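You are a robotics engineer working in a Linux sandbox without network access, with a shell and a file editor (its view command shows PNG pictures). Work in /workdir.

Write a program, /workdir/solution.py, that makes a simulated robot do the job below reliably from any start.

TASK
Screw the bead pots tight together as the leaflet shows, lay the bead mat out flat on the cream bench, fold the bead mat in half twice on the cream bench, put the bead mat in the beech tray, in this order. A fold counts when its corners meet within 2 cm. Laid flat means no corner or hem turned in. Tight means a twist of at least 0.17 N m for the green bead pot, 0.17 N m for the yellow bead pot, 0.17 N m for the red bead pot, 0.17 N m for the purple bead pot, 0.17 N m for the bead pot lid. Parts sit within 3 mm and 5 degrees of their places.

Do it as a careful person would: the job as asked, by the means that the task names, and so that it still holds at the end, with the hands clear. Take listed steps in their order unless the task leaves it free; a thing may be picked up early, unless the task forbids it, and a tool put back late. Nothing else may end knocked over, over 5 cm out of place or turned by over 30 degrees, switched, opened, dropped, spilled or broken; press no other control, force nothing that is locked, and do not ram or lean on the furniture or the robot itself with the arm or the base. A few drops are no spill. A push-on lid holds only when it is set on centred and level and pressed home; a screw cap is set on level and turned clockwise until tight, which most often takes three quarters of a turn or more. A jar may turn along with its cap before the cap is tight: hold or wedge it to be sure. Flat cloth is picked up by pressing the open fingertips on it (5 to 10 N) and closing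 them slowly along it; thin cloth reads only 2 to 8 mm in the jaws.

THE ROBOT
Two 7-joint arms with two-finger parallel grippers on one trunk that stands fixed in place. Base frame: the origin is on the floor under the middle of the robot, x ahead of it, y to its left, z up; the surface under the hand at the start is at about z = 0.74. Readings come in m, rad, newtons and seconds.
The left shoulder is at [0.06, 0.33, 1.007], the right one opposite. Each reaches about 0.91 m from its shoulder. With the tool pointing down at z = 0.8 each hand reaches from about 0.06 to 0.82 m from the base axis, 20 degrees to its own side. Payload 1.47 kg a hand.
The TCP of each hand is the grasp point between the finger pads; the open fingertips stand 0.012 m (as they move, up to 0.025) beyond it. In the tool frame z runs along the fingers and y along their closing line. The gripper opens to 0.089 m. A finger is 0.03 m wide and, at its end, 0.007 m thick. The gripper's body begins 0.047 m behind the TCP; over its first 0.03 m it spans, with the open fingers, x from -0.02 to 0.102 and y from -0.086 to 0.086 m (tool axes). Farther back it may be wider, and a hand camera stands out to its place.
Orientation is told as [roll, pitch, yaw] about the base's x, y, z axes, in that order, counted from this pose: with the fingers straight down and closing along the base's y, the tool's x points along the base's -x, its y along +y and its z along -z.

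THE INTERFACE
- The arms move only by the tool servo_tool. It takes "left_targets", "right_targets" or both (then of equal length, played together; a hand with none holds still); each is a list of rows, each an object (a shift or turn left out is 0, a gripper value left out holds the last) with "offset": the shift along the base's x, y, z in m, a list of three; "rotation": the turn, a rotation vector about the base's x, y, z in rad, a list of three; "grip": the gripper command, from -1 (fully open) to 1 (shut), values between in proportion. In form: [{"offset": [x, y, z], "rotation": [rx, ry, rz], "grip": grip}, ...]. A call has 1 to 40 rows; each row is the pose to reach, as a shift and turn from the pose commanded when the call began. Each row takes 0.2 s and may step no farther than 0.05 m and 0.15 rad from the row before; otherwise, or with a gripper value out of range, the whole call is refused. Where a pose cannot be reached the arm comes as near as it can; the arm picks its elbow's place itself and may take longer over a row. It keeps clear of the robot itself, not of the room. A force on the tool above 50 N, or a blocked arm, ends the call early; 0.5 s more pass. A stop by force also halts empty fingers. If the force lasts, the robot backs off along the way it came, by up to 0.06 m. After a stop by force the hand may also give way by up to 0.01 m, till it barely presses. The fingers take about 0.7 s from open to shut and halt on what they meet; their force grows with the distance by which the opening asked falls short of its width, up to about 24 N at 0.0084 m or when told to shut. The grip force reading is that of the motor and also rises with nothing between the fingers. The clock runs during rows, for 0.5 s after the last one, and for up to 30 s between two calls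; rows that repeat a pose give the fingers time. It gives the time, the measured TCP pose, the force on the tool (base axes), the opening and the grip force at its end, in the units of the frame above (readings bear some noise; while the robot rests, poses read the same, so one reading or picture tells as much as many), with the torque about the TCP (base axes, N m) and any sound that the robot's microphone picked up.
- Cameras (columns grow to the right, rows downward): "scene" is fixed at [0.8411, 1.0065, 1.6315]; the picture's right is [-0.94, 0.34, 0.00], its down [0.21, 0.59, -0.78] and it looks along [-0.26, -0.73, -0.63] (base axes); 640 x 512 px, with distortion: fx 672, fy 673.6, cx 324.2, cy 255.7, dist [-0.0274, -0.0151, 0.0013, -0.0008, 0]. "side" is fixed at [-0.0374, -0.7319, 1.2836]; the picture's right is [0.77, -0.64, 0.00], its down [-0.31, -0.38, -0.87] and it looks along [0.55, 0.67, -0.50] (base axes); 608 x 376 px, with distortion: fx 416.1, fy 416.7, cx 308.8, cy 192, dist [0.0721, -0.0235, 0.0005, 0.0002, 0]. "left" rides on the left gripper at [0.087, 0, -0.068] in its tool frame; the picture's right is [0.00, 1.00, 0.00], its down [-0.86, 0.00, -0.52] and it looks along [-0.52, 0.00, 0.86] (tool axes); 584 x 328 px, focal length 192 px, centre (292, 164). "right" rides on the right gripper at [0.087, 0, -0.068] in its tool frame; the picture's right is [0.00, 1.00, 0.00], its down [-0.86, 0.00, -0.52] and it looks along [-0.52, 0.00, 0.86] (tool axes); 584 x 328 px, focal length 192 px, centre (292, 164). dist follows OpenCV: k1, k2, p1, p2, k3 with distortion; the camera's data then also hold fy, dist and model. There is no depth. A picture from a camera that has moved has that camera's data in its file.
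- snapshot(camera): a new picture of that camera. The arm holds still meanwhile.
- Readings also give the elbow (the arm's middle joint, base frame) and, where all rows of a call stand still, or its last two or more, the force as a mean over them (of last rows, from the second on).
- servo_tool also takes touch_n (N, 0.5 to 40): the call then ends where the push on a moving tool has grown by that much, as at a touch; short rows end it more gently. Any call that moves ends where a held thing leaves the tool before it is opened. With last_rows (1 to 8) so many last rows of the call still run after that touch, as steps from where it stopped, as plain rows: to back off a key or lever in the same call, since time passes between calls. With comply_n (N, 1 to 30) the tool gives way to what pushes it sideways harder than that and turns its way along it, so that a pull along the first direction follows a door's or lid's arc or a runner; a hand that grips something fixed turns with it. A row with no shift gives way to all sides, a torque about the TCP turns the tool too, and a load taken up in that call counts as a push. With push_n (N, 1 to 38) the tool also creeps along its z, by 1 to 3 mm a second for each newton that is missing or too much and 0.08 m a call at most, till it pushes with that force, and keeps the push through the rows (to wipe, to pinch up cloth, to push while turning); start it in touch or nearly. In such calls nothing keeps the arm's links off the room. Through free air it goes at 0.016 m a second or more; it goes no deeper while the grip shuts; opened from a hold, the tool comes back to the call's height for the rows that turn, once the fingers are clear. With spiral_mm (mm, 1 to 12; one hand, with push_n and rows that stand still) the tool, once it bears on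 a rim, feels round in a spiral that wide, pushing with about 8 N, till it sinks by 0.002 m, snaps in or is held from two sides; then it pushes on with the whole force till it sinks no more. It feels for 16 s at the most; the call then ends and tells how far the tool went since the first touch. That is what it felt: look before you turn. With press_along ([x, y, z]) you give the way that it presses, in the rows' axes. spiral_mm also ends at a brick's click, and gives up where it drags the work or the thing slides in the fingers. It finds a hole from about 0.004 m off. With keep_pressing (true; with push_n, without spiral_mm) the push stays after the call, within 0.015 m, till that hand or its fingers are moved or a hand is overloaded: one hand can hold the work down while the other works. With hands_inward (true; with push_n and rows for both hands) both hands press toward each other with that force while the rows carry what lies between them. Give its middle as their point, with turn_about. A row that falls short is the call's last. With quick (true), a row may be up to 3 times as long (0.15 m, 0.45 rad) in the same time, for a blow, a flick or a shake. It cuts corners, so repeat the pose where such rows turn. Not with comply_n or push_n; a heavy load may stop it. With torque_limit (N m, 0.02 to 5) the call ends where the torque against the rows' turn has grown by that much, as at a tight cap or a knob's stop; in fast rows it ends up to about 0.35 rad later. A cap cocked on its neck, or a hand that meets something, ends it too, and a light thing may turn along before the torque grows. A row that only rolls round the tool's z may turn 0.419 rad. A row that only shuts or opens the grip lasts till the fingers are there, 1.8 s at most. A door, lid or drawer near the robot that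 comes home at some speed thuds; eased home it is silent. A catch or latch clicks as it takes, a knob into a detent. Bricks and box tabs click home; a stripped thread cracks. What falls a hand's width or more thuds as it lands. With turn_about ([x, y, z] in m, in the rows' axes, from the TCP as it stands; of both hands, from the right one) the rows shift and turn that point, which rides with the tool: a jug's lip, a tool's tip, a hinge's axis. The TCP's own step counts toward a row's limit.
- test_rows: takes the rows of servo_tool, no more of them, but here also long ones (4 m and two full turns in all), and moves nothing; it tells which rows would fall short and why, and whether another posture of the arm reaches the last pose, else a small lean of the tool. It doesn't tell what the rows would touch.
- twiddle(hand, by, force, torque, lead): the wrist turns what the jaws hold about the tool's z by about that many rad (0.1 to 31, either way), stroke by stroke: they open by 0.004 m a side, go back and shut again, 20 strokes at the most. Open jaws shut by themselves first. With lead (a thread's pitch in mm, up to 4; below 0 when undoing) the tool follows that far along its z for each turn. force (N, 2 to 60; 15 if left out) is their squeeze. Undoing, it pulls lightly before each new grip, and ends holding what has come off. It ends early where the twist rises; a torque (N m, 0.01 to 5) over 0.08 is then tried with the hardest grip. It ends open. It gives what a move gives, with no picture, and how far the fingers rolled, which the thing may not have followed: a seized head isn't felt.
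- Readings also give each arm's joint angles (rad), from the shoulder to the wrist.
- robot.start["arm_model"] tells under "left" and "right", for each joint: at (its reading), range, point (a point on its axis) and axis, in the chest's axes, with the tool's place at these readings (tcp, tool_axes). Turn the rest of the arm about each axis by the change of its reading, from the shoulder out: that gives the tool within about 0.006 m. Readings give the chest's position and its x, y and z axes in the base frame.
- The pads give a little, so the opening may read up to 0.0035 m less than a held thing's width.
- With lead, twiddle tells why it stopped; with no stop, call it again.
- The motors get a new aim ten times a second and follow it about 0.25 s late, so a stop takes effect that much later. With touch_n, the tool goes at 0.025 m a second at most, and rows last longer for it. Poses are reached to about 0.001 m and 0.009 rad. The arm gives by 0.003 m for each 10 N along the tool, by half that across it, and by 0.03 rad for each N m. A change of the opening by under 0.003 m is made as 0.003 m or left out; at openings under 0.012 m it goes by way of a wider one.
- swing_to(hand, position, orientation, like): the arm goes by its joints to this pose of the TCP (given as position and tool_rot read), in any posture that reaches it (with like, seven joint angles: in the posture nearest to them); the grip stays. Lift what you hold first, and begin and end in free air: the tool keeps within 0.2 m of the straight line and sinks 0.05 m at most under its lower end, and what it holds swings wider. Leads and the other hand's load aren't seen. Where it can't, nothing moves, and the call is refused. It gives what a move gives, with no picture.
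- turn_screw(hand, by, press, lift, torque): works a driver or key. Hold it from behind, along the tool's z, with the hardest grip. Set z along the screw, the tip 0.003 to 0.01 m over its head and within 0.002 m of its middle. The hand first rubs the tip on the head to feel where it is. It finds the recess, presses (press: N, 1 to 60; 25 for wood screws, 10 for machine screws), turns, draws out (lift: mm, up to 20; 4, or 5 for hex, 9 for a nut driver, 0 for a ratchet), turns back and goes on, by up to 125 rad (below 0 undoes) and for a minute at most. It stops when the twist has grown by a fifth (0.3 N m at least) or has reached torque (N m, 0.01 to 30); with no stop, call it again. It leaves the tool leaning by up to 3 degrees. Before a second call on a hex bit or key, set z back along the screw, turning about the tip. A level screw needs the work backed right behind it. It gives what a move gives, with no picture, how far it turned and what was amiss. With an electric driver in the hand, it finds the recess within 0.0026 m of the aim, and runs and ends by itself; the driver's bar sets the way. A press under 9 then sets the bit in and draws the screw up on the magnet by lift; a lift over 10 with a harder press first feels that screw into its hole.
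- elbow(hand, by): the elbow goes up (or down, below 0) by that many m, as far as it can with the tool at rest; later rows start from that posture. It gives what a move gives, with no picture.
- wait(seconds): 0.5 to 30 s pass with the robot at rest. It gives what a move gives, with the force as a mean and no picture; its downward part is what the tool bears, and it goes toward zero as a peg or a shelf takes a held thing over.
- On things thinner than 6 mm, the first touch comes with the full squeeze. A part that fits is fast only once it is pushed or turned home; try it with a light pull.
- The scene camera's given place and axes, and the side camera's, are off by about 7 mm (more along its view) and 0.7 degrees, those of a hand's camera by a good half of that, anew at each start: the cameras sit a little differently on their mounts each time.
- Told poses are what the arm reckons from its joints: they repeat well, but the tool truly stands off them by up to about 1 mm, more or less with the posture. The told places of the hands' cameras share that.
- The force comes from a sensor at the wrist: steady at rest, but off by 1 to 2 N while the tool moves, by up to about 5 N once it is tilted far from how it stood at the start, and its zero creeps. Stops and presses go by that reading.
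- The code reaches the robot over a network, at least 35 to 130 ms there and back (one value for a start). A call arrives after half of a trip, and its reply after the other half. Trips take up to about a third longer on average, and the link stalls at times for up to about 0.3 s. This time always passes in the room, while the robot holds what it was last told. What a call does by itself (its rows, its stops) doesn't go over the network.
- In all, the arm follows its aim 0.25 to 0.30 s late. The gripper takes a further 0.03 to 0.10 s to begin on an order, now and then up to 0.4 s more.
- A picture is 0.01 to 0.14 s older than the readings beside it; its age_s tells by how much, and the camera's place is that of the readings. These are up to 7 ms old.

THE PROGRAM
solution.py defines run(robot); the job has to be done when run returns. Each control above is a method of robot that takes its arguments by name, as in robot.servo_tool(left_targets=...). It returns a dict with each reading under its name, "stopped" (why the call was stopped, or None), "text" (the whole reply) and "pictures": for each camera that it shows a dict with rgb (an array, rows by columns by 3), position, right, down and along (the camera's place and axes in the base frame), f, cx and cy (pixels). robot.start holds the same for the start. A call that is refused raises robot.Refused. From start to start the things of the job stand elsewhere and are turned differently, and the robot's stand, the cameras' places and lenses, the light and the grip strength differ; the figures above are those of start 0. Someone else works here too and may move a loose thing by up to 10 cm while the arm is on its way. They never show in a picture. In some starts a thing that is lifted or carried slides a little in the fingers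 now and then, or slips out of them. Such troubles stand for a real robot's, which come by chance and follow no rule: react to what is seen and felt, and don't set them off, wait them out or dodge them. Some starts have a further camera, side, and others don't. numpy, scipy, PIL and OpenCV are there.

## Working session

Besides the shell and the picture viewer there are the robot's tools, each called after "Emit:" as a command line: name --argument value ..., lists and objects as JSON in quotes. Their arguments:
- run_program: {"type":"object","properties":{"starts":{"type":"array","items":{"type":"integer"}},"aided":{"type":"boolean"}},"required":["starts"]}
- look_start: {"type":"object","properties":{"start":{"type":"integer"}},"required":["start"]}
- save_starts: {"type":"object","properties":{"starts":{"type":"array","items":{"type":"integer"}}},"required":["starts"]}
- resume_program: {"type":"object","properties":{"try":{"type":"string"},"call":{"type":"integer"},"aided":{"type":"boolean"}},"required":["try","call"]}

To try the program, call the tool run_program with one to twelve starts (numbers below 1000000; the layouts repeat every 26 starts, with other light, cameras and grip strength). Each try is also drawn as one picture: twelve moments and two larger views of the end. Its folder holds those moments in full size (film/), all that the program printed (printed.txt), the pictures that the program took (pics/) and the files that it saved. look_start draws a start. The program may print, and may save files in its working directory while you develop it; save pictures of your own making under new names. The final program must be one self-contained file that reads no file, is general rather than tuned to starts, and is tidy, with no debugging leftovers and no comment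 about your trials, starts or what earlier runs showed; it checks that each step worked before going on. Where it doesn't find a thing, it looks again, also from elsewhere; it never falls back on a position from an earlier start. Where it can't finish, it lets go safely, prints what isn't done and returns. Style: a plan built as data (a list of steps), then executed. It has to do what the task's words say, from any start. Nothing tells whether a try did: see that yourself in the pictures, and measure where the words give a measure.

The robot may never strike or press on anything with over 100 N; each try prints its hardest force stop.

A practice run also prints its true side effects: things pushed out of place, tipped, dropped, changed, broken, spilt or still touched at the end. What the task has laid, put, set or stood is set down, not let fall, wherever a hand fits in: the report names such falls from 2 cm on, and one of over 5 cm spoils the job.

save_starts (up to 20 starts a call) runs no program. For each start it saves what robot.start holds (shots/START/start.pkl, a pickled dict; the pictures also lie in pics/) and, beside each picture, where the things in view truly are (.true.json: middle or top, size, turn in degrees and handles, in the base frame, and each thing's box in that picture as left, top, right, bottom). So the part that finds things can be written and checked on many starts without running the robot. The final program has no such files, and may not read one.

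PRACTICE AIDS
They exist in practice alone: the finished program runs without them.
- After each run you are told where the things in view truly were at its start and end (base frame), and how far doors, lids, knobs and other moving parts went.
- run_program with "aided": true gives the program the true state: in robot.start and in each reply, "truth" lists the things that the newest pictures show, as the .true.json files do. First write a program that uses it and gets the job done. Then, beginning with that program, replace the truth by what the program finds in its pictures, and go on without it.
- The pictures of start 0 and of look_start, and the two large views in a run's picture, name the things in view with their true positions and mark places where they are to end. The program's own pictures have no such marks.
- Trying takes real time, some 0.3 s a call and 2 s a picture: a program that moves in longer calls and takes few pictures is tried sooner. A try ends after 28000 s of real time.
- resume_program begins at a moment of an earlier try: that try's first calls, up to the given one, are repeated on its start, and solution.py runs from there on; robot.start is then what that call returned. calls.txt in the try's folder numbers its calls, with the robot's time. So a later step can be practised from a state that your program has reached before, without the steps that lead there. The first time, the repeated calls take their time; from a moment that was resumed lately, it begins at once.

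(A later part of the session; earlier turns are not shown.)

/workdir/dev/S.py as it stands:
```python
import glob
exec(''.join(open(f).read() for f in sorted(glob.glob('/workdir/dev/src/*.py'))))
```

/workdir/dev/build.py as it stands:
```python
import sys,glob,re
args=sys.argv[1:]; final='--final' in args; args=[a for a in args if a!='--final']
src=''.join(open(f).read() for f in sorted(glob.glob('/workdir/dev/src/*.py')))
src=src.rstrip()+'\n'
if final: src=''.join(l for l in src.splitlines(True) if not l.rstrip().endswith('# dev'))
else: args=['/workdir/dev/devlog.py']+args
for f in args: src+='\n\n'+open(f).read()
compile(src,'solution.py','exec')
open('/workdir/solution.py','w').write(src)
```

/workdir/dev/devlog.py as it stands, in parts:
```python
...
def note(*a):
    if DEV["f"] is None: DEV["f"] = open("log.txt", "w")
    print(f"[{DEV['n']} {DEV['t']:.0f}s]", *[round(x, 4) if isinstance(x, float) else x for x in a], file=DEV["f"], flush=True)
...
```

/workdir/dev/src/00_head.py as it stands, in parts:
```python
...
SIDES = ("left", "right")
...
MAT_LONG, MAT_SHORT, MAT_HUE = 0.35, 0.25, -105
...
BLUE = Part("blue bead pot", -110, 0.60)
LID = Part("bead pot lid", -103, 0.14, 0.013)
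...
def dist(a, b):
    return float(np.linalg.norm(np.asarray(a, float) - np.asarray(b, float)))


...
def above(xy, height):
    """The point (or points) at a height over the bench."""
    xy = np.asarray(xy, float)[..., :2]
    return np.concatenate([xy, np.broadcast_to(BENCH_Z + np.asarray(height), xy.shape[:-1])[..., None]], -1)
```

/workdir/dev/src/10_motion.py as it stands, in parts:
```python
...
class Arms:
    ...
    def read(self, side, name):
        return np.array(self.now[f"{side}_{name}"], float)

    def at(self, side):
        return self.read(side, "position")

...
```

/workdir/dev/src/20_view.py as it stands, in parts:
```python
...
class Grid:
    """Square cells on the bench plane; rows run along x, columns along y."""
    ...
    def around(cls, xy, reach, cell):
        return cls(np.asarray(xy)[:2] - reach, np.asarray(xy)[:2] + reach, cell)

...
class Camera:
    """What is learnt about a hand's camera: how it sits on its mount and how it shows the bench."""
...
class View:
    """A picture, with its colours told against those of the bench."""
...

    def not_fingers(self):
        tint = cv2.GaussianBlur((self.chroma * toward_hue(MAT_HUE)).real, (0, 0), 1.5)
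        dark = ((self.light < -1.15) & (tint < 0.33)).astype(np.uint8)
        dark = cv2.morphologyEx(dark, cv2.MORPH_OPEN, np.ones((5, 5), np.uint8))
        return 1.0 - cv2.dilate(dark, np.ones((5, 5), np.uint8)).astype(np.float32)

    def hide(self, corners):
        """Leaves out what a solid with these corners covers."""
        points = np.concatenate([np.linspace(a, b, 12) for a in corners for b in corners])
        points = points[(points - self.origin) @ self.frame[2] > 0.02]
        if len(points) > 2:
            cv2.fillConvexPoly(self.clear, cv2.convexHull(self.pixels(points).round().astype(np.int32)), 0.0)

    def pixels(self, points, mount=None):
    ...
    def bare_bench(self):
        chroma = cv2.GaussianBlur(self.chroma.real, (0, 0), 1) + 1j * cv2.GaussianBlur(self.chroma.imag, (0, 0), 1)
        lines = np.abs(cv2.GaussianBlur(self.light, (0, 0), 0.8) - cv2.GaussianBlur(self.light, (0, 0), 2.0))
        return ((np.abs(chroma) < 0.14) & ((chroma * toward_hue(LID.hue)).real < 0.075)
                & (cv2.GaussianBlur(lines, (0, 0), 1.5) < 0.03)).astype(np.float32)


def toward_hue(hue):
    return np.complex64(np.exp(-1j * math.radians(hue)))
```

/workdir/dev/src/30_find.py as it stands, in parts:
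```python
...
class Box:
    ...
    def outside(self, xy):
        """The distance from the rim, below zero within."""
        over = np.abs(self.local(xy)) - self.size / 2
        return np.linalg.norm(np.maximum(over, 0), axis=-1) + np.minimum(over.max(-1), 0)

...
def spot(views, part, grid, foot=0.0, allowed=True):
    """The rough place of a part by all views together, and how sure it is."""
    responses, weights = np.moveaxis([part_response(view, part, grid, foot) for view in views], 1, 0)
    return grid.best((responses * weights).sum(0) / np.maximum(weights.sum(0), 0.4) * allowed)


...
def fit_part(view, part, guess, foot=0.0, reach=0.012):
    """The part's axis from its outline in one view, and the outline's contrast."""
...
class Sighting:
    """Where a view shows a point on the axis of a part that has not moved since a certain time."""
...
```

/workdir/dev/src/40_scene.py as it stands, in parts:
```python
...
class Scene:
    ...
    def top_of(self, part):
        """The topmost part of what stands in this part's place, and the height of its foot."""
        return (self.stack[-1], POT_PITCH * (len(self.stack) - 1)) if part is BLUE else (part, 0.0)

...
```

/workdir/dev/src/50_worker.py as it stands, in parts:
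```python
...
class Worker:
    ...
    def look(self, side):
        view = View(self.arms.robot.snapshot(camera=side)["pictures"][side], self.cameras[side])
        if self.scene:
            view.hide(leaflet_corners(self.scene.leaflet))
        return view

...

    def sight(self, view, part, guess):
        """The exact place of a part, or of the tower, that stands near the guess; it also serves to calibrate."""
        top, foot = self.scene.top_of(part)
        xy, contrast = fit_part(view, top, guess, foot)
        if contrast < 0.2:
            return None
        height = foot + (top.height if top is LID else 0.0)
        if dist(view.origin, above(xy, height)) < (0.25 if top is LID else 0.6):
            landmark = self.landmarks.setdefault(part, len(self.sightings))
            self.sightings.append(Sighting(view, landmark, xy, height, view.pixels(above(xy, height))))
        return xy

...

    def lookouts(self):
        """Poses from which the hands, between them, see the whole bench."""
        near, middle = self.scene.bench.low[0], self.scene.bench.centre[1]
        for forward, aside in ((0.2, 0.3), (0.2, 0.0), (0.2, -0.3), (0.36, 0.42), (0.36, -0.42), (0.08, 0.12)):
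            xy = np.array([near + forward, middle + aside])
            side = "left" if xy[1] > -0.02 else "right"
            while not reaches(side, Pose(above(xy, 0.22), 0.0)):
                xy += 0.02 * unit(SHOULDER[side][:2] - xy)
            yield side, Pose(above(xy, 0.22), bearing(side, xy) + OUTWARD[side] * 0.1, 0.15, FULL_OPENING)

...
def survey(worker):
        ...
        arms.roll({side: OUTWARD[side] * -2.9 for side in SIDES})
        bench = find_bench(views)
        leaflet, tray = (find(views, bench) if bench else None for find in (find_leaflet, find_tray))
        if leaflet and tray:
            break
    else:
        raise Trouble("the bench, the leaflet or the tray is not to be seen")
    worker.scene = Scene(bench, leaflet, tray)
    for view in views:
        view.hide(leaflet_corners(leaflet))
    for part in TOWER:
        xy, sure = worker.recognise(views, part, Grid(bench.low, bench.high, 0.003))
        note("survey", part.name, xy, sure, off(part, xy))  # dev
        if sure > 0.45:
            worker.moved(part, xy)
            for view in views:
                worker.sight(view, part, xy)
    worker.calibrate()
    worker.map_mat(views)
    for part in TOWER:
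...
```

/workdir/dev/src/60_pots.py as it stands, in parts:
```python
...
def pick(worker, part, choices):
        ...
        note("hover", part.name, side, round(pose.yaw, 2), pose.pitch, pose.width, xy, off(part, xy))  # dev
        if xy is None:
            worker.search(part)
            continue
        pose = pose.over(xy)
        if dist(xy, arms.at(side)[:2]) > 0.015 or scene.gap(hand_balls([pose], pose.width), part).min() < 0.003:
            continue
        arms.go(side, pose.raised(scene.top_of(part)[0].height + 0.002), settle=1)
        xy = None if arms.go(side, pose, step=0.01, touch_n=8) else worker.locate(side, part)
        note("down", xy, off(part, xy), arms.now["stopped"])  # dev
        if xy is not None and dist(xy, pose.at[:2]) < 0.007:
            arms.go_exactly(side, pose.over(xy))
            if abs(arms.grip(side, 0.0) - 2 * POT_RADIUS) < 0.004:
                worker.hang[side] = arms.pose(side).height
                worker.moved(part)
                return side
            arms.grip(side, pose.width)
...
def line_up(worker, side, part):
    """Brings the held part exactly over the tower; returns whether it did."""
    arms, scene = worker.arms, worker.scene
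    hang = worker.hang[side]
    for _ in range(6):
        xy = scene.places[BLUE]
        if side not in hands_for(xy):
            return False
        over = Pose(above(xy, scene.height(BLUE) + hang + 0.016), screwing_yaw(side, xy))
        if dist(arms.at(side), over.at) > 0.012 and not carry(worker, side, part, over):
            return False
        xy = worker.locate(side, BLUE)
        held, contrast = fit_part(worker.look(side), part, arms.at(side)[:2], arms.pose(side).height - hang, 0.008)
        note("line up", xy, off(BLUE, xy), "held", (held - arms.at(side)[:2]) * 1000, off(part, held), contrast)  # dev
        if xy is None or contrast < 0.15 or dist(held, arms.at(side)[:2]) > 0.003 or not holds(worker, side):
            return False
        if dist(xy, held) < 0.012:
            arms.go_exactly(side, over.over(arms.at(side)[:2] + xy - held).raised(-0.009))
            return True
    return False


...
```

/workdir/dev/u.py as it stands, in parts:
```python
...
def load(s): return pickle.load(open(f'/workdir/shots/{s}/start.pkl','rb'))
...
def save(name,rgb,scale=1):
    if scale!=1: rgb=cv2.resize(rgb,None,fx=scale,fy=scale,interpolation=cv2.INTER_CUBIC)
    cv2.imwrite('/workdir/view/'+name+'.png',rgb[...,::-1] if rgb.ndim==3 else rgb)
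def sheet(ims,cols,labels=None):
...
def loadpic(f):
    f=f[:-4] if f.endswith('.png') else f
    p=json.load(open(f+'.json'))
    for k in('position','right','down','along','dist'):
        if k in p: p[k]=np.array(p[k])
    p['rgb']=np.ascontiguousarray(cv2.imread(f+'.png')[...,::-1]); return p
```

```bash
cd /workdir/runs && for s in 9 22; do grep -v travel 023_start$s/log.txt | cut -c1-260 | head -42; done
```

```text
[0 0s] STEP find the things on the bench
[12 18s] survey blue bead pot [ 0.424 -0.175] 0.8447 ('err', [-1.0, -0.0])
[12 18s] survey green bead pot [ 0.517 -0.19 ] 0.7319 ('err', [4.0, 2.0])
[12 18s] survey yellow bead pot [ 0.472 -0.052] 0.7762 ('err', [1.0, 2.0])
[12 18s] survey red bead pot [0.67  0.098] 0.7775 ('err', [3.0, 2.0])
[12 18s] survey purple bead pot [ 0.433 -0.355] 0.8441 ('err', [1.0, 3.0])
[12 18s] survey bead pot lid [0.514 0.062] 0.9686 ('err', [-1.0, -0.0])
[12 18s] STEP stand the blue bead pot in the open
[12 18s] site [ 0.425 -0.175] {'blu': 0.0, 'gre': 0.09, 'yel': 0.129, 'red': 0.362, 'pur': 0.183, 'bea': 0.252}
[12 18s] STEP screw on the green bead pot
[15 27s] hover green bead pot right 0.3 0.0 0.074 [ 0.5134 -0.1915] ('err', [0.4, 0.5])
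[18 31s] down None None None
[21 33s] hover green bead pot right 0.3 0.0 0.074 [ 0.5138 -0.1914] ('err', [0.8, 0.6])
[24 37s] down None None None
[27 39s] hover green bead pot right 0.3 0.0 0.074 [ 0.5134 -0.1915] ('err', [0.4, 0.5])
[30 42s] down None None None
[33 45s] hover green bead pot right 0.3 0.0 0.074 [ 0.5135 -0.1919] ('err', [0.5, 0.1])
[36 48s] down None None None
[39 50s] hover green bead pot right 0.3 0.0 0.074 [ 0.5137 -0.1915] ('err', [0.7, 0.5])
[42 54s] down None None None
[45 56s] hover green bead pot right 0.3 0.0 0.074 [ 0.5135 -0.1914] ('err', [0.5, 0.6])
[48 60s] down None None None
[51 62s] hover green bead pot right 0.3 0.0 0.074 [ 0.5137 -0.1918] ('err', [0.7, 0.2])
[54 65s] down None None None
[57 68s] hover green bead pot right 0.3 0.0 0.074 [ 0.5135 -0.1916] ('err', [0.5, 0.4])
[60 71s] down None None None
[63 72s] END bl[425,-175,16]50/0 cpu 5.7368
[0 0s] STEP find the things on the bench
[11 10s] survey blue bead pot [ 0.553 -0.061] 0.7731 ('err', [-3.0, 3.0])
[11 10s] survey green bead pot [ 0.538 -0.199] 0.8661 ('err', [3.0, 4.0])
[11 10s] survey yellow bead pot [0.604 0.233] 0.8456 ('err', [0.0, -0.0])
[11 10s] survey red bead pot [ 0.466 -0.085] 0.898 ('err', [-3.0, 5.0])
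[11 10s] survey purple bead pot [0.526 0.023] 0.8982 ('err', [1.0, 2.0])
[11 10s] survey bead pot lid [0.532 0.143] 0.8538 ('err', [-4.0, -2.0])
[11 10s] STEP stand the blue bead pot in the open
[11 10s] site [0.385 0.025] {'blu': 0.193, 'gre': 0.271, 'yel': 0.301, 'red': 0.143, 'pur': 0.14, 'bea': 0.193}
[14 18s] hover blue bead pot right -2.01 0.0 0.074 [ 0.5558 -0.0643] ('err', [-0.2, -0.3])
[17 21s] down [ 0.5559 -0.0644] ('err', [-0.1, -0.4]) None
[23 32s] STEP screw on the green bead pot
[25 35s] moved red bead pot [ 0.4692 -0.0902] [ 0.4862 -0.0882] 0.6975
[25 35s] hover green bead pot right -0.48 0.0 0.074 [ 0.5365 -0.2025] ('err', [1.5, 0.5])
[28 38s] down [ 0.5361 -0.2019] ('err', [1.1, 1.1]) None
[33 47s] line up None None held [-1.8125 -0.0625] ('err', [-1.5, 0.5]) 0.4647
[41 56s] hover green bead pot right 0.56 0.0 0.074 None None
[44 63s] search green bead pot [ 0.4   -0.127] 0.859
[47 70s] hover green bead pot right 0.54 0.0 0.074 None None
[50 77s] search green bead pot [ 0.4   -0.127] 0.8623
[53 83s] hover green bead pot right 0.54 0.0 0.074 None None
[56 90s] search green bead pot [ 0.4   -0.121] 0.8567
[59 97s] hover green bead pot right 0.55 0.0 0.074 None None
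[62 104s] search green bead pot [ 0.4   -0.121] 0.8579
[65 112s] hover green bead pot right 0.55 0.0 0.074 None None
[68 118s] search green bead pot [ 0.4   -0.121] 0.8648
[71 125s] hover green bead pot right 0.55 0.0 0.074 None None
[74 131s] search green bead pot [ 0.4   -0.124] 0.8629
[77 138s] hover green bead pot right 0.54 0.0 0.074 None None
[80 145s] search green bead pot [ 0.4   -0.121] 0.8631
[83 151s] hover green bead pot right 0.55 0.0 0.074 None None
[86 157s] search green bead pot [ 0.4   -0.121] 0.8666
[88 157s] END bl[386,25,16]90/0 cpu 6.8043
```

```bash
cd /workdir/dev && ls ../runs/023_start22/pics | head -30 | paste -sd' '; ls ../runs/023_start9/pics | head -20 | paste -sd' '; cat > t5.py <<'E'
import sys
from u import *
from S import *
def views_of(run,names):
    d=glob.glob(f'/workdir/runs/{run}')[0]; cams={h:Camera() for h in SIDES}
    for h in SIDES: View(loadpic(f'{d}/pics/000_{h}'),cams[h])
    out=[]
    for n in names:
        f=[x for x in glob.glob(f'{d}/pics/{n:03d}_*.png') if 'left' in x or 'right' in x][0]; p=loadpic(f)
        out.append((View(p,cams['left' if 'left' in f else 'right']),p))
    return out
if __name__=='__main__':
    ims=[]
    for a in sys.argv[1:]:
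        run,ns=a.split(':')
        for v,p in views_of(run,map(int,ns.split(','))):
            rgb=p['rgb'].copy(); m=v.clear<.5; rgb[m]=rgb[m]*.6+[90,0,0]
            ims.append(rgb[30:300,130:454])
    save('s',sheet(ims,4))
E
sed -n 28,34p ../runs/023_start22/calls.txt
```

```text
000_left.json 000_left.png 000_right.json 000_right.png 000_scene.json 000_scene.png 000_side.json 000_side.png 002_left.json 002_left.png 003_right.json 003_right.png 007_left.json 007_left.png 008_right.json 008_right.png 010_left.json 010_left.png 011_right.json 011_right.png 016_right.json 016_right.png 020_right.json 020_right.png 030_right.json 030_right.png 033_right.json 033_right.png 039_right.json 039_right.png
000_left.json 000_left.png 000_right.json 000_right.png 000_scene.json 000_scene.png 000_side.json 000_side.png 004_left.json 004_left.png 005_right.json 005_right.png 009_left.json 009_left.png 010_right.json 010_right.png 012_left.json 012_left.png 013_right.json 013_right.png
28 38.4 s snapshot
29 39.7 s servo_tool
30 41.5 s servo_tool
31 47.0 s servo_tool
32 47.0 s snapshot
33 47.1 s snapshot
34 48.0 s servo_tool
```

```bash
cd /workdir/dev && cat >> u.py <<'E'
def picfile(run,call):
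    d=glob.glob(f'/workdir/runs/{run}')[0]
    snaps=[int(l.split()[0]) for l in open(d+'/calls.txt') if l.split()[-1]=='snapshot']
    fs=[f for f in sorted(glob.glob(d+'/pics/*.png')) if not os.path.basename(f).startswith('000_')]
    snaps=snaps[len(snaps)-len(fs):]
    k=max(i for i,c in enumerate(snaps) if c<=call); return fs[k]
E
python - <<'E'
p='/workdir/dev/t5.py'; s=open(p).read()
s=s.replace("f=[x for x in glob.glob(f'{d}/pics/{n:03d}_*.png') if 'left' in x or 'right' in x][0];","f=picfile(run,n);")
open(p,'w').write(s)
E
python t5.py 023_start22:14,17,25,28,32,41 023_start9:15,18
```

```text
(no output)
```

View /workdir/view/s.png

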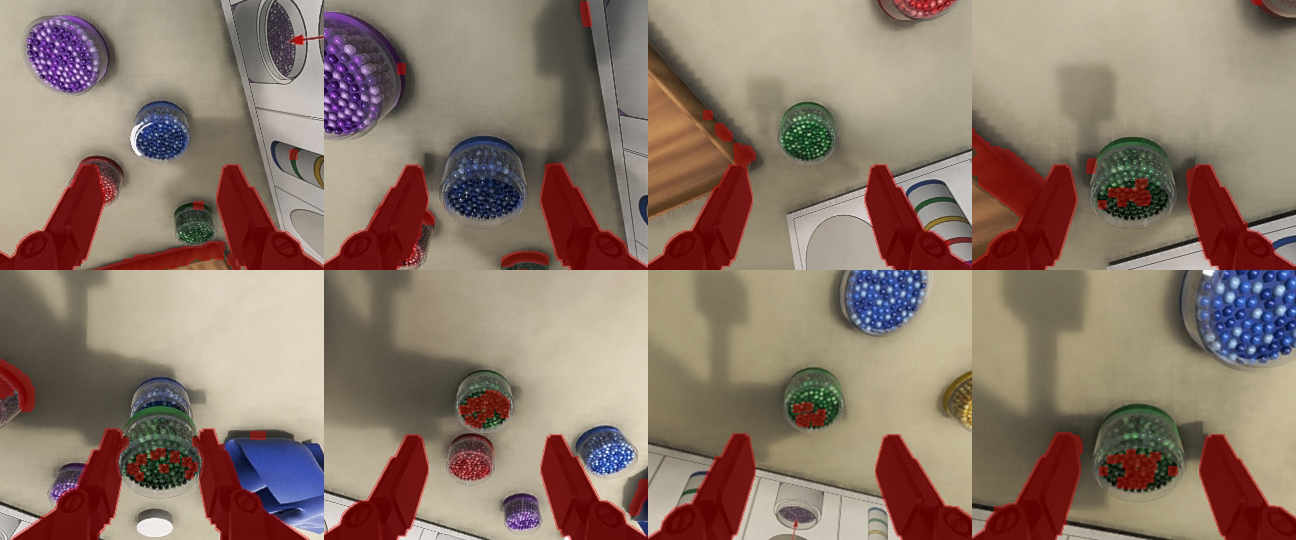

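```bash
cd /workdir/dev && python - <<'E'
p='src/20_view.py'; s=open(p).read()
a=s.index('    def not_fingers'); b=s.index('    def hide')
s=s[:a]+'''    def not_fingers(self):
        chroma = self.smooth_chroma(1.5)
        dark = (self.light < -1.15) & ((chroma * toward_hue(MAT_HUE)).real < 0.33) & (np.abs(chroma) < 0.45)
        labels = ndimage.label(cv2.morphologyEx(dark.astype(np.uint8), cv2.MORPH_OPEN, np.ones((5, 5), np.uint8)))[0]
        fingers = np.isin(labels, labels[-45:]) & (labels > 0)
        return 1.0 - cv2.dilate(fingers.astype(np.uint8), np.ones((5, 5), np.uint8)).astype(np.float32)

    def smooth_chroma(self, blur):
        real, imaginary = (cv2.GaussianBlur(part, (0, 0), blur) for part in (self.chroma.real, self.chroma.imag))
        return real + 1j * imaginary

'''+s[b:]
s=s.replace('''        chroma = cv2.GaussianBlur(self.chroma.real, (0, 0), 1) + 1j * cv2.GaussianBlur(self.chroma.imag, (0, 0), 1)
''','''        chroma = self.smooth_chroma(1.0)
''')
open(p,'w').write(s)

p='src/50_worker.py'; s=open(p).read()
a=s.index('    def sight(self'); b=s.index('    def lookouts')
s=s[:a]+'''    def outline_place(self, view, part, guess, reach=0.012):
        """The exact place of a part, or of the tower, that stands near the guess, or None."""
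        top, foot = self.scene.top_of(part)
        xy, contrast = fit_part(view, top, guess, foot, reach)
        note("   fit", top.name, contrast)  # dev
        return xy if contrast > 0.2 else None

    def add_sighting(self, view, part, xy):
        top, foot = self.scene.top_of(part)
        height = foot + (top.height if top is LID else 0.0)
        if dist(view.origin, above(xy, height)) < (0.25 if top is LID else 0.6):
            landmark = self.landmarks.setdefault(part, len(self.sightings))
            self.sightings.append(Sighting(view, landmark, xy, height, view.pixels(above(xy, height))))

    def calibrate(self):
        if self.sightings:
            places = calibrate(list(self.cameras.values()), self.sightings)
            self.scene.places.update({part: places[landmark] for part, landmark in self.landmarks.items()})

    def moved(self, part, xy=None):
        """Notes a part's new place, or that it has none."""
        self.landmarks.pop(part, None)
        self.scene.places.pop(part, None)
        if xy is not None:
            self.scene.places[part] = np.array(xy[:2])

    def recognise(self, views, part, grid):
        top, foot = self.scene.top_of(part)
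        free = (self.scene.leaflet.outside(grid.points) > 0.01) & (self.scene.bench.outside(grid.points) < -0.012)
        return spot(views, top, grid, foot, free)

    def keep_track(self, view, part):
        """Notes it if a view shows that a part was moved; returns how surely it shows the part."""
        last = self.scene.places[part]
        xy, sure = self.recognise([view], part, Grid.around(last, 0.16, 0.003))
        if dist(xy, last) > 0.03 and sure > 0.6:
            note("moved", part.name, last, xy, sure)  # dev
            self.moved(part, xy)
        return (xy, sure) if dist(xy, self.scene.places[part]) < 0.03 else (last, 0.0)

    def locate(self, side, part, close=False):
        """Looks at a part from where the hand is and keeps track of its neighbours; returns its place or None."""
        view = self.look(side)
        for neighbour, xy in list(self.scene.places.items()):
            if neighbour is not part and dist(xy, self.arms.at(side)[:2]) < 0.2:
                self.keep_track(view, neighbour)
        xy = self.outline_place(view, part, self.scene.places[part]) if close else None
        if xy is None:
            rough, sure = self.keep_track(view, part)
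            xy = self.outline_place(view, part, rough) if sure > 0.42 else None
        if xy is None:
            return None
        if dist(xy, self.scene.places[part]) > 0.005:
            self.moved(part, xy)
        self.add_sighting(view, part, xy)
        self.calibrate()
        top, foot = self.scene.top_of(part)
        self.scene.places[part] = fit_part(view, top, xy, foot, 0.004)[0]
        return self.scene.places[part]

'''+s[b:]
s=s.replace('''            for view in views:
                worker.sight(view, part, xy)
''','''            for view in views:
                if (exact := worker.outline_place(view, part, xy)) is not None:
                    worker.add_sighting(view, part, exact)
''')
open(p,'w').write(s)
p='src/60_pots.py'; s=open(p).read()
s=s.replace("touch_n=8) else worker.locate(side, part)","touch_n=8) else worker.locate(side, part, close=True)")
s=s.replace("        xy = worker.locate(side, BLUE)\n        held","        xy = worker.locate(side, BLUE, close=True)\n        held")
open(p,'w').write(s)
E
sed -i 's/        note("   fit", top.name, contrast)  # dev/        self.scene.grid and DEV["n"] > 13 and note("   fit", top.name, contrast)  # dev/' src/50_worker.py; python build.py; python t5.py 023_start22:14,17,25,28,32,41 023_start9:15,18
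```

```text
(no output)
```

Emit:
run_program --starts '[0,2,9]' --aided true

```text
start 0: the program ran to its end; ended at 123 s after 82 calls; force stops 0; side effects: none; picture: runs/024_start0/film.png
truly, at the start (base frame, m): blue bead pot middle [0.578, 0.153, 0.756], turned 87.0 degrees; green bead pot middle [0.674, -0.043, 0.756], turned 127.0 degrees; yellow bead pot middle [0.494, 0.053, 0.756], turned -48.0 degrees; red bead pot middle [0.559, -0.067, 0.756], turned -78.0 degrees; purple bead pot middle [0.683, -0.25, 0.756], turned 137.0 degrees; bead pot lid middle [0.775, 0.319, 0.747], turned 41.0 degrees; bead mat middle [0.519, 0.259, 0.76], its own corners [[0.529, 0.393, 0.741], [0.552, 0.29, 0.741], [0.532, 0.222, 0.785], [0.523, 0.31, 0.795]], 25% lying open; cream bench top [0.637, -0.04, 0.74], turned -90.0 degrees; beech tray top [0.488, -0.334, 0.745], turned -86.0 degrees; beech tray middle [0.488, -0.334, 0.752], turned -86.0 degrees; bead pot leaflet middle [0.831, -0.04, 0.873], turned -90.0 degrees
truly, at the end (base frame, m): blue bead pot middle [0.416, -0.066, 0.756], turned 86.0 degrees; green bead pot middle [0.611, -0.049, 0.756], turned 126.0 degrees; yellow bead pot middle [0.494, 0.053, 0.756], turned -48.0 degrees; red bead pot middle [0.554, -0.069, 0.756], turned -77.0 degrees; purple bead pot middle [0.683, -0.25, 0.756], turned 137.0 degrees; bead pot lid middle [0.775, 0.319, 0.747], turned 41.0 degrees; bead mat middle [0.526, 0.254, 0.756], its own corners [[0.527, 0.396, 0.741], [0.552, 0.29, 0.741], [0.542, 0.212, 0.777], [0.616, 0.282, 0.741]], 29% lying open; cream bench top [0.637, -0.04, 0.74], turned -90.0 degrees; beech tray top [0.488, -0.334, 0.745], turned -86.0 degrees; bead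 pot leaflet middle [0.831, -0.04, 0.873], turned -90.0 degrees; beech tray middle [0.488, -0.334, 0.752], turned -86.0 degrees
Stopped: the green bead pot could not be taken. Not done: screw on the green bead pot; screw on the yellow bead pot; screw on the red bead pot; screw on the purple bead pot; screw on the bead pot lid; tighten the tower and stand it aside.

start 2: the program ran to its end; ended at 662 s after 547 calls; force stops 0; side effects: none; picture: runs/024_start2/film.png
truly, at the start (base frame, m): blue bead pot middle [0.668, 0.109, 0.756], turned 114.0 degrees; green bead pot middle [0.621, -0.128, 0.756], turned 78.0 degrees; yellow bead pot middle [0.643, 0.021, 0.756], turned -63.0 degrees; red bead pot middle [0.664, 0.211, 0.756], turned -163.0 degrees; purple bead pot middle [0.708, -0.067, 0.756], turned -142.0 degrees; bead pot lid middle [0.889, 0.181, 0.747], turned 157.0 degrees; bead mat middle [0.476, 0.213, 0.756], its own corners [[0.436, 0.335, 0.76], [0.511, 0.237, 0.75], [0.395, 0.079, 0.746], [0.574, 0.27, 0.741]], 35% lying open; cream bench top [0.687, -0.09, 0.74], turned -90.0 degrees; beech tray top [0.605, -0.342, 0.745], turned -82.0 degrees
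truly, at the end (base frame, m): blue bead pot middle [0.491, 0.005, 0.756], turned -63.0 degrees; green bead pot middle [0.491, 0.005, 0.782], turned -86.0 degrees; yellow bead pot middle [0.491, 0.005, 0.808], turned 109.0 degrees; red bead pot middle [0.491, 0.005, 0.834], turned 54.0 degrees; purple bead pot middle [0.491, 0.005, 0.86], turned 55.0 degrees; bead pot lid middle [0.491, 0.005, 0.877], turned -43.0 degrees; bead mat middle [0.476, 0.213, 0.756], its own corners [[0.436, 0.335, 0.76], [0.511, 0.237, 0.75], [0.395, 0.079, 0.746], [0.574, 0.27, 0.741]], 35% lying open; cream bench top [0.687, -0.09, 0.74], turned -90.0 degrees; beech tray top [0.605, -0.342, 0.745], turned -82.0 degrees; bead pot leaflet middle [0.868, -0.098, 0.873], turned -90.0 degrees; beech tray middle [0.605, -0.342, 0.752], turned -82.0 degrees
Stopped: the tower could not be tightened. Not done: tighten the tower and stand it aside.

start 9: the program ran to its end; ended at 483 s after 321 calls; force stops 0; side effects: none; picture: runs/024_start9/film.png
truly, at the start (base frame, m): blue bead pot middle [0.425, -0.175, 0.756], turned 50.0 degrees; green bead pot middle [0.513, -0.192, 0.756], turned 8.0 degrees; yellow bead pot middle [0.471, -0.054, 0.756], turned -159.0 degrees; red bead pot middle [0.667, 0.096, 0.756], turned 70.0 degrees; purple bead pot middle [0.432, -0.358, 0.756], turned -14.0 degrees; bead pot lid middle [0.515, 0.062, 0.747], turned -54.0 degrees; bead mat middle [0.379, 0.092, 0.76], its own corners [[0.369, 0.213, 0.755], [0.418, 0.101, 0.753], [0.361, 0.038, 0.789], [0.462, 0.129, 0.741]], 25% lying open; cream bench top [0.537, -0.19, 0.74], turned -90.0 degrees; beech tray top [0.432, -0.57, 0.745], turned -99.0 degrees; beech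 tray middle [0.432, -0.57, 0.752], turned -99.0 degrees; bead pot leaflet middle [0.721, -0.222, 0.873], turned -92.0 degrees
truly, at the end (base frame, m): blue bead pot middle [0.56, 0.054, 0.765], turned -173.0 degrees; green bead pot middle [0.557, 0.08, 0.765], turned -173.0 degrees; yellow bead pot middle [0.554, 0.106, 0.765], turned 7.0 degrees; red bead pot middle [0.551, 0.132, 0.765], turned -173.0 degrees; purple bead pot middle [0.548, 0.158, 0.765], turned -173.0 degrees; bead pot lid middle [0.546, 0.175, 0.765], turned 7.0 degrees; bead mat middle [0.379, 0.094, 0.76], its own corners [[0.368, 0.211, 0.754], [0.416, 0.102, 0.754], [0.367, 0.038, 0.788], [0.459, 0.145, 0.741]], 25% lying open; cream bench top [0.537, -0.19, 0.74], turned -90.0 degrees; beech tray top [0.454, -0.559, 0.745], turned -94.0 degrees; beech tray middle [0.454, -0.559, 0.752], turned -94.0 degrees; bead pot leaflet middle [0.721, -0.222, 0.873], turned -92.0 degrees
Stopped: the blue bead pot could not be taken. Not done: tighten the tower and stand it aside.
```

```bash
cd /workdir/runs && cat > ../dev/lg.sh <<'E'
#!/bin/bash
# lg.sh run from to [pattern-to-drop]
awk -v a=$2 -v b=$3 '{n=substr($1,2)+0; if($1!~/^\[/||(n>=a&&n<=b))print}' /workdir/runs/$1/log.txt | grep -Ev "${4:-travel|survey|  fit}" | sed -E "s/\('err', (\[[^]]*\])\)/e\1/g; s/ +/ /g; s/ bead pot//g; s/np.float64//g; s/stopped in row [0-9]+ \((left|right) hand\)://g" | cut -c1-${5:-210}
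E
chmod +x ../dev/lg.sh; ../dev/lg.sh 024_start0 12 50 'travel|survey'; ../dev/lg.sh 024_start2 12 330
```

```text
[14 18s] fit blue 0.3177
[14 18s] hover blue left 2.17 0.0 0.074 [0.576 0.1521] e[-2.0, -0.9]
[17 21s] fit blue 0.4087
[17 21s] down [0.5759 0.1523] e[-2.1, -0.7] None
[24 34s] STEP screw on the green
[27 43s] fit green 0.3067
[27 43s] hover green right 0.44 0.0 0.074 [ 0.6751 -0.0422] e[1.1, 0.8]
[30 47s] fit green 0.4247
[30 47s] down [ 0.675 -0.0418] e[1.0, 1.2] None
[34 53s] ! servo_tool  the held thing left the tool; the commanded pose is now the measured one []
[34 53s] lost green [ 0.5448 -0.0554 0.8173]  the held thing left the tool; the commanded pose is now the measured one
[38 61s] search green [ 0.615 -0.056] 0.8341
[42 71s] ! servo_tool  the held thing left the tool; the commanded pose is now the measured one []
[47 78s] search blue [ 0.414 -0.077] 0.9313
[50 85s] hover green right 0.36 0.0 0.074 None None
[14 19s] hover blue left 1.9 0.0 0.074 [0.6687 0.1108] e[0.7, 1.8]
[17 22s] moved red [0.6638 0.2121] [0.6508 0.2411] 0.7821
[17 22s] down [0.668 0.1105] e[0.0, 1.5] None
[23 34s] STEP screw on the green
[26 43s] hover green right 0.35 0.0 0.074 [ 0.6221 -0.1254] e[1.1, 2.6]
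[29 46s] down [ 0.6224 -0.1255] e[1.4, 2.5] None
[35 53s] line up [ 0.5146 -0.0345] e[0.6, 1.5] held [-1.5625 0.9375] e[-1.0, 2.0] 0.3999
[40 58s] set on 0.0292 [-1. -0.1 10. ] bl[516,-35,15]109/0 gr[517,-35,45]86/0
[43 61s] turned 0.0024 [1.5 0.9 7.8] [-0.01 0.06 0.04] bl[519,-35,16]100/0 gr[519,-35,43]-172/0
[53 74s] turned 0.002 [ 0. -0.2 0.5] [-0.07 0.05 -0.01] -3.23  the torque grew by the amount asked; the commanded pose is now the measured one bl[518,-35,16]101/0 gr[518,-35,42]100/0
[55 76s] STEP screw on the yellow
[59 88s] hover yellow left 4.76 0.0 0.074 [0.6428 0.0219] e[-0.2, 0.9]
[62 91s] moved purple [ 0.7089 -0.0659] [ 0.7169 -0.0969] 0.7279
[62 91s] down [0.6429 0.022 ] e[-0.1, 1.0] None
[67 97s] line up [ 0.5186 -0.0342] e[0.6, 0.8] held [0.1875 0.6875] e[0.8, 2.2] 0.4931
[73 103s] set on 0.0292 [-1.5 2.5 10.7] bl[520,-37,16]101/0 gr[520,-37,42]100/0 ye[520,-37,71]-64/0
[76 106s] turned 0.0021 [-0.6 2.9 10. ] [ 0. 0.05 -0.02] bl[521,-36,15]82/0 gr[521,-36,42]81/0 ye[521,-36,69]38/0
[85 117s] turned 0.0015 [0.2 0.9 0.5] [-0.04 0.04 0.01] -4.08  the torque grew by the amount asked; the commanded pose is now the measured one bl[518,-40,16]49/0 gr[518,-40,42]46/0 ye[518,-40,68]-98/0
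[87 120s] STEP screw on the red
[90 127s] moved red [0.6508 0.2411] [0.6618 0.2011] 0.9091
[90 127s] hover red left 4.35 0.0 0.074 [0.6639 0.2112] e[-0.1, 0.2]
[92 128s] hover red left 4.56 0.0 0.074 [0.6638 0.2116] e[-0.2, 0.6]
[95 132s] down [0.6642 0.2117] e[0.2, 0.7] None
[101 140s] line up [ 0.5174 -0.0388] e[-0.6, 1.2] held [-0.3125 0.6875] e[-0.4, 0.9] 0.4987
[107 146s] set on 0.0295 [-2.7 2.4 10.7] bl[518,-41,15]49/0 gr[518,-41,42]46/0 ye[518,-41,68]-98/0 re[518,-41,97]-153/0
[110 149s] turned 0.0024 [-1.9 1.9 9.3] [0.05 0.18 0.04] bl[518,-41,15]48/0 gr[518,-41,42]45/0 ye[518,-41,68]-99/0 re[518,-41,95]-51/0
[120 161s] turned 0.0023 [-0.5 0.5 0.4] [-0.06 0.05 0. ] -3.21  the torque grew by the amount asked; the commanded pose is now the measured one bl[520,-43,16]42/0 gr[520,-43,42]40/0 ye[520,-43,68]-104/0 re[520,
[122 163s] STEP screw on the purple
[125 172s] moved purple [ 0.7169 -0.0969] [ 0.7189 -0.0619] 0.9179
[125 172s] hover purple right 0.09 0.0 0.074 [ 0.7096 -0.0655] e[1.6, 1.5]
[127 174s] hover purple right 0.39 0.0 0.074 [ 0.7087 -0.0657] e[0.7, 1.3]
[130 178s] down [ 0.7091 -0.066 ] e[1.1, 1.0] None
[136 186s] line up [ 0.5212 -0.0416] e[1.2, 1.4] held [-0.8125 -0.0625] e[0.6, 1.1] 0.3849
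[142 191s] set on 0.0301 [-0.1 -2. 9.5] bl[523,-44,16]42/0 gr[523,-44,42]39/0 ye[523,-43,68]-105/0 re[523,-43,94]-138/0 pu[523,-43,123]-138/0
[145 194s] turned 0.002 [1.1 0.4 8.9] [-0.08 0.14 0.03] bl[525,-42,16]28/0 gr[525,-42,42]26/0 ye[525,-42,68]-118/0 re[525,-42,94]-151/0 pu[524,-42,121]-36/0
[155 206s] turned 0.0014 [ 0.4 -0.3 1.6] [-0.01 0.16 0. ] -3.34  the torque grew by the amount asked; the commanded pose is now the measured one bl[522,-42,16]31/0 gr[522,-42,42]28/0 ye[522,-42,68]-116/0 re[522
[157 208s] STEP screw on the lid
[160 217s] hover lid left 2.32 0.8 0.074 [0.8879 0.1814] e[-1.1, 0.4]
[162 219s] hover lid left 2.57 1.0 0.062 [0.8882 0.182 ] e[-0.8, 1.0]
[165 222s] down [0.8881 0.1816] e[-0.9, 0.6] None
[173 239s] hover lid left 4.84 0.0 0.074 [0.7255 0.2198] e[-0.5, 0.8]
[176 241s] down [0.7258 0.2202] e[-0.2, 1.2] None
[182 251s] line up [ 0.5214 -0.0426] e[-0.6, -0.6] held [-0.8125 2.1875] e[-1.2, 3.4] 0.293
[188 257s] set on 0.0286 [-2.3 0.8 9. ] bl[522,-42,16]31/0 gr[522,-42,42]28/0 ye[522,-42,68]-116/0 re[522,-43,94]-151/0 pu[522,-43,121]-130/0 lid[522,-46,141]151/3
[191 260s] turned 0.0037 [-2.3 1.8 9.1] [0.09 0.15 0.04] bl[523,-45,16]2/0 gr[523,-45,42]-1/0 ye[523,-45,68]-145/0 re[523,-45,94]-180/0 pu[523,-45,121]-159/0 lid[524,-45,139]-106/0
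[200 272s] turned 0.0026 [0.1 0.5 0.3] [-0.02 -0.02 0. ] -4.5  the torque grew by the amount asked; the commanded pose is now the measured one bl[521,-48,16]-29/0 gr[521,-48,42]-32/0 ye[521,-48,68]-176/0 re[521
[202 275s] STEP tighten the tower and stand it aside
[205 283s] hover blue left 4.82 0.0 0.074 [ 0.5215 -0.0475] e[0.5, 0.5]
[208 286s] down [ 0.5216 -0.0466] e[0.6, 1.4] None
[217 303s] holding [-0.1 0.4 -3.2] [ 0.1 -0.1 0.8] bl[490,10,58]7/0 gr[490,10,84]3/0 ye[490,10,110]-141/0 re[490,10,136]-175/0 pu[490,10,163]-155/0 lid[490,10,180]129/0
[220 311s] twist -0.16 -0.61  the torque grew by the amount asked; the commanded pose is now the measured one bl[489,9,58]6/0 gr[489,9,84]1/0 ye[489,9,110]-163/0 re[489,9,137]142/0 pu[489,9,163]142/0 lid[489,9,
[228 319s] twist -0.07 0.71  the torque grew by the amount asked; the commanded pose is now the measured one bl[490,9,57]5/0 gr[490,9,83]-3/0 ye[490,9,109]-168/0 re[490,9,135]137/0 pu[490,9,162]137/0 lid[490,9,
[236 326s] twist -0.19 0.86  the torque grew by the amount asked; the commanded pose is now the measured one bl[490,9,56]5/0 gr[490,9,83]-5/0 ye[490,9,109]-169/0 re[490,10,135]136/0 pu[490,10,161]136/0 lid[490,
[244 332s] twist -0.2 0.85  the torque grew by the amount asked; the commanded pose is now the measured one bl[491,9,56]4/0 gr[491,9,82]-6/0 ye[491,9,108]-170/0 re[491,9,134]134/0 pu[491,9,160]135/0 lid[491,9,1
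[252 339s] twist -0.19 0.86  the torque grew by the amount asked; the commanded pose is now the measured one bl[492,8,55]3/1 gr[492,8,81]-8/1 ye[492,9,107]-172/1 re[492,9,134]133/0 pu[491,9,160]133/0 lid[491,9,
[259 345s] twist -0.14 0.84  the torque grew by the amount asked; the commanded pose is now the measured one bl[492,7,54]2/1 gr[492,8,81]-10/1 ye[492,8,107]-174/1 re[491,8,133]131/1 pu[491,8,159]131/1 lid[491,8
[273 365s] hover blue left 4.86 0.0 0.074 [0.4906 0.0058] e[-0.4, -0.2]
[276 368s] down [0.4913 0.007 ] e[0.3, 1.0] None
[286 384s] holding [ 0.1 0.4 -3.1] [0.2 0. 1. ] bl[491,11,57]2/1 gr[491,10,84]-10/1 ye[491,10,110]-174/1 re[490,10,136]130/1 pu[490,9,162]130/1 lid[490,9,179]32/1
[289 386s] twist -0.1 0.85  the torque grew by the amount asked; the commanded pose is now the measured one bl[491,11,57]1/1 gr[491,10,83]-10/1 ye[491,10,110]-175/1 re[491,10,136]130/1 pu[491,9,162]130/1 lid[49
[296 392s] twist -0.22 0.86  the torque grew by the amount asked; the commanded pose is now the measured one bl[491,10,56]-1/0 gr[491,10,82]-13/0 ye[491,10,108]-177/0 re[491,9,134]128/0 pu[491,9,160]128/0 lid[4
[304 398s] twist -0.17 0.85  the torque grew by the amount asked; the commanded pose is now the measured one bl[492,9,55]-4/0 gr[492,9,82]-16/0 ye[491,9,108]180/0 re[491,9,134]125/0 pu[491,9,160]125/0 lid[491,9
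[312 405s] twist -0.19 0.86  the torque grew by the amount asked; the commanded pose is now the measured one bl[492,8,55]-6/0 gr[492,8,81]-19/0 ye[492,8,107]177/0 re[492,8,133]122/0 pu[491,8,159]122/0 lid[491,8
[320 412s] twist -0.19 0.86  the torque grew by the amount asked; the commanded pose is now the measured one bl[493,8,54]-6/1 gr[493,8,80]-21/1 ye[492,8,106]174/1 re[492,8,133]119/1 pu[492,8,159]120/1 lid[492,8
[327 418s] twist -0.18 0.85  the torque grew by the amount asked; the commanded pose is now the measured one bl[493,8,53]-7/1 gr[493,8,80]-24/1 ye[493,8,106]172/1 re[492,8,132]117/1 pu[492,8,158]117/1 lid[492,8
```

```bash
cd /workdir/runs && ../dev/lg.sh 024_start0 47 62 'survey'; ../dev/lg.sh 024_start9 12 262 'travel|survey|fit|turned|down' 170; cd ../dev; python t5.py 024_start0:38,50,56
```

```text
[47 78s] search blue [ 0.414 -0.077] 0.9313
[47 78s] travel left [([0.3, 0.495, 0.97], 0.9)]
[48 80s] travel right [([0.41, 0.075, 0.831], (0.4))]
[50 85s] hover green right 0.36 0.0 0.074 None None
[50 85s] travel right [([0.3, -0.6, 0.97], -0.9)]
[51 89s] travel left [([0.53, 0.245, 0.96], -0.1)]
[53 92s] search green [ 0.615 -0.056] 0.842
[53 92s] travel left [([0.3, 0.495, 0.97], 0.9)]
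[54 96s] travel right [([0.615, -0.056, 0.831], (0.5))]
[56 100s] fit green 0.3186
[56 100s] hover green right 0.46 0.0 0.074 [ 0.6296 -0.0391] e[18.6, 9.9]
[56 100s] travel right [([0.63, -0.039, 0.831], (0.5))]
[58 101s] fit green 0.352
[58 101s] hover green right 0.47 0.0 0.074 [ 0.6247 -0.0432] e[13.7, 5.8]
[61 105s] fit green 0.2232
[61 105s] down [ 0.6374 -0.0371] e[26.4, 11.9] None
[62 106s] travel right [([0.637, -0.037, 0.831], (0.5))]
[12 18s] STEP stand the blue in the open
[12 18s] site [ 0.425 -0.175] {'blu': 0.0, 'gre': 0.09, 'yel': 0.129, 'red': 0.362, 'pur': 0.183, 'bea': 0.252}
[12 18s] STEP screw on the green
[15 27s] hover green right 0.3 0.0 0.074 [ 0.5134 -0.1916] e[0.4, 0.4]
[24 38s] line up [ 0.4245 -0.175 ] e[-0.5, -0.0] held [-0.3125 0.6875] e[-0.7, 0.1] 0.4427
[30 43s] set on 0.0287 [ 0.7 -0.6 6.6] bl[425,-175,16]50/0 gr[425,-175,45]8/0
[45 62s] STEP screw on the yellow
[47 67s] hover yellow right -0.16 0.0 0.074 [ 0.4706 -0.0541] e[-0.4, -0.1]
[56 78s] line up [ 0.4264 -0.174 ] e[-0.6, -0.0] held [-1.3125 -0.3125] e[-1.0, -0.8] 0.4505
[62 84s] set on 0.0293 [-2.4 -2.4 9.8] bl[428,-172,15]43/0 gr[428,-172,42]22/0 ye[428,-172,71]-133/0
[77 103s] STEP screw on the red
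[81 113s] hover red left 4.38 0.0 0.074 [0.6665 0.0958] e[-0.5, -0.2]
[90 126s] line up [ 0.43 -0.1712] e[-0.0, -0.2] held [0.4375 0.4375] e[0.3, -0.5] 0.472
[96 132s] set on 0.0296 [-1.3 2.5 9.9] bl[430,-171,16]32/0 gr[430,-171,42]11/0 ye[430,-171,68]-121/0 re[430,-171,97]75/0
[110 150s] STEP screw on the purple
[113 156s] hover purple right -0.07 0.0 0.074 [ 0.4311 -0.3571] e[-0.9, 0.9]
[121 167s] line up [ 0.4303 -0.1739] e[0.3, 0.1] held [-0.3125 -0.0625] e[-0.6, -1.0] 0.4897
[127 173s] set on 0.0299 [-2. -2.9 10.3] bl[432,-174,16]-13/0 gr[432,-174,42]-35/0 ye[432,-174,68]-168/0 re[432,-174,94]49/0 pu[432,-173,123]8/0
[142 191s] STEP screw on the lid
[145 200s] hover lid left 3.46 0.0 0.074 [0.5151 0.0606] e[0.1, -1.4]
[148 203s] moved lid [0.5151 0.0606] [0.5681 0.0056] 0.8611
[152 215s] hover lid right 0.33 0.0 0.074 [ 0.5651 -0.0016] e[-1.9, -0.6]
[161 226s] line up [ 0.435 -0.1711] e[0.0, -0.1] held [ 0.4375 -0.0625] e[-1.1, -0.8] 0.2439
[166 231s] set on 0.0297 [-1.2 -0.1 9.8] bl[436,-169,15]-25/0 gr[436,-169,42]-47/0 ye[436,-169,68]180/0 re[436,-169,94]37/0 pu[436,-169,121]18/0 lid[436,-169,141]-54/0
[180 248s] STEP tighten the tower and stand it aside
[184 260s] hover blue left 4.58 0.0 0.074 [ 0.4407 -0.1695] e[1.7, -1.5]
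[192 274s] ! servo_tool  the arm was blocked (forearm on something outside); the commanded pose is now the measured one []
[194 279s] ! servo_tool  the arm was blocked (forearm on something outside); the commanded pose is now the measured one []
[197 281s] holding [ 2.2 1.6 -3.4] [-2.4 -4.5 1.4] bl[466,-56,57]-11/2 gr[465,-55,84]-32/2 ye[465,-54,110]-166/2 re[464,-54,136]52/2 pu[463,-53,162]32/2 lid[463,-53,180]-
[200 289s] twist -0.09 -0.66  the torque grew by the amount asked; the commanded pose is now the measured one bl[468,-53,57]-14/1 gr[468,-53,84]-36/1 ye[467,-53,110]170/1
[207 296s] twist 0.02 0.76  the torque grew by the amount asked; the commanded pose is now the measured one bl[470,-49,56]-22/3 gr[469,-50,82]-43/3 ye[468,-51,108]162/3 r
[213 306s] ! servo_tool  the held thing left the tool; the commanded pose is now the measured one []
[215 306s] twist 0.02 0.33  the held thing left the tool; the commanded pose is now the measured one bl[469,-26,53]-53/12 gr[468,-32,78]-74/12 ye[467,-37,104]131/12 re[46
[216 307s] ~ heard: thud
[223 318s] twist 0.0 -0.89 None bl[560,54,25]-173/90
[231 332s] twist -0.01 -0.9 None bl[560,54,25]-173/90
[239 345s] twist 0.0 -0.9 None bl[560,54,25]-173/90
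[250 369s] search blue [0.418 0.263] 0.5137
[253 376s] search blue [0.418 0.263] 0.5137
[255 379s] search blue [ 0.316 -0.544] 0.8653
[257 382s] moved blue [ 0.316 -0.544] [ 0.255 -0.56 ] 0.6391
[257 382s] hover blue right -0.7 0.0 0.074 None None
[260 387s] search blue [0.421 0.263] 0.4929
```

View /workdir/view/s.png

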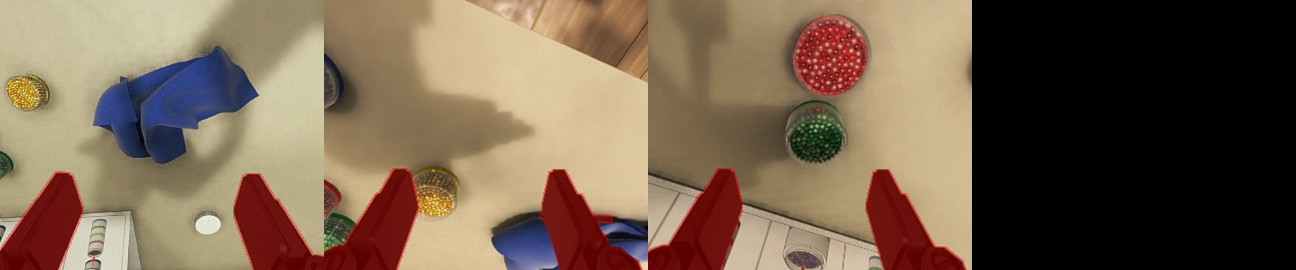

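```bash
cd /workdir/dev && ls ../runs/024_start9/film; ./lg.sh 024_start9 186 196 survey 400; ./lg.sh 024_start2 208 216 survey 400; python - <<'E'
from u import *
r=load(9); m=r['arm_model']['right']
for k,v in m.items(): print(k,v)
E
```

```text
00_0s.png
01_29s.png
02_53s.png
03_78s.png
04_102s.png
05_136s.png
06_163s.png
07_209s.png
08_260s.png
09_322s.png
10_405s.png
11_483s.png
[187 264s] fit lid 0.3258
[187 264s] down [ 0.4413 -0.1694] e[2.3, -1.4] None
[190 268s] travel left [([0.465, -0.055, 0.904], 5.4)]
[191 270s] travel right [([0.45, -0.139, 0.796], -1.7)]
[192 274s] ! servo_tool  the arm was blocked (forearm on something outside); the commanded pose is now the measured one []
[194 279s] ! servo_tool  the arm was blocked (forearm on something outside); the commanded pose is now the measured one []
[208 286s] fit lid 0.3963
[208 286s] down [ 0.5216 -0.0466] e[0.6, 1.4] None
[210 290s] travel left [([0.49, 0.01, 0.903], 5.4)]
[211 292s] travel right [([0.475, -0.074, 0.796], -1.7)]
at [-1.10479, -0.72466, 0.69656, 2.21203, 0.44122, 1.531, 2.57925]
range [[-3.05433, 3.05433], [-2.02458, 2.05949], [-3.05433, 3.05433], [-0.05236, 3.15905], [-3.05433, 3.05433], [-1.65806, 3.10669], [-3.05433, 3.05433]]
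point [[0.06, -0.33, 0.0], [0.06, -0.33, 0.0], [-0.0273, -0.1565, 0.2194], [0.0164, -0.1683, 0.2461], [0.3256, -0.325, 0.3023], [0.3256, -0.325, 0.3023], [0.3898, -0.3655, 0.2052]]
axis [[0.0, 0.0, 1.0], [0.8934, 0.4493, 0.0], [-0.2978, 0.5922, 0.7488], [0.4694, 0.7738, -0.4252], [0.8442, -0.5344, -0.0405], [0.5349, 0.8449, 0.0016], [0.0002, 0.0017, -1.0]]
slides [False, False, False, False, False, False, False]
tcp [0.3898, -0.3652, 0.0554]
tool_axes [[-1.0, 0.0021, -0.0002], [0.0021, 1.0, 0.0017], [0.0002, 0.0017, -1.0]]
```

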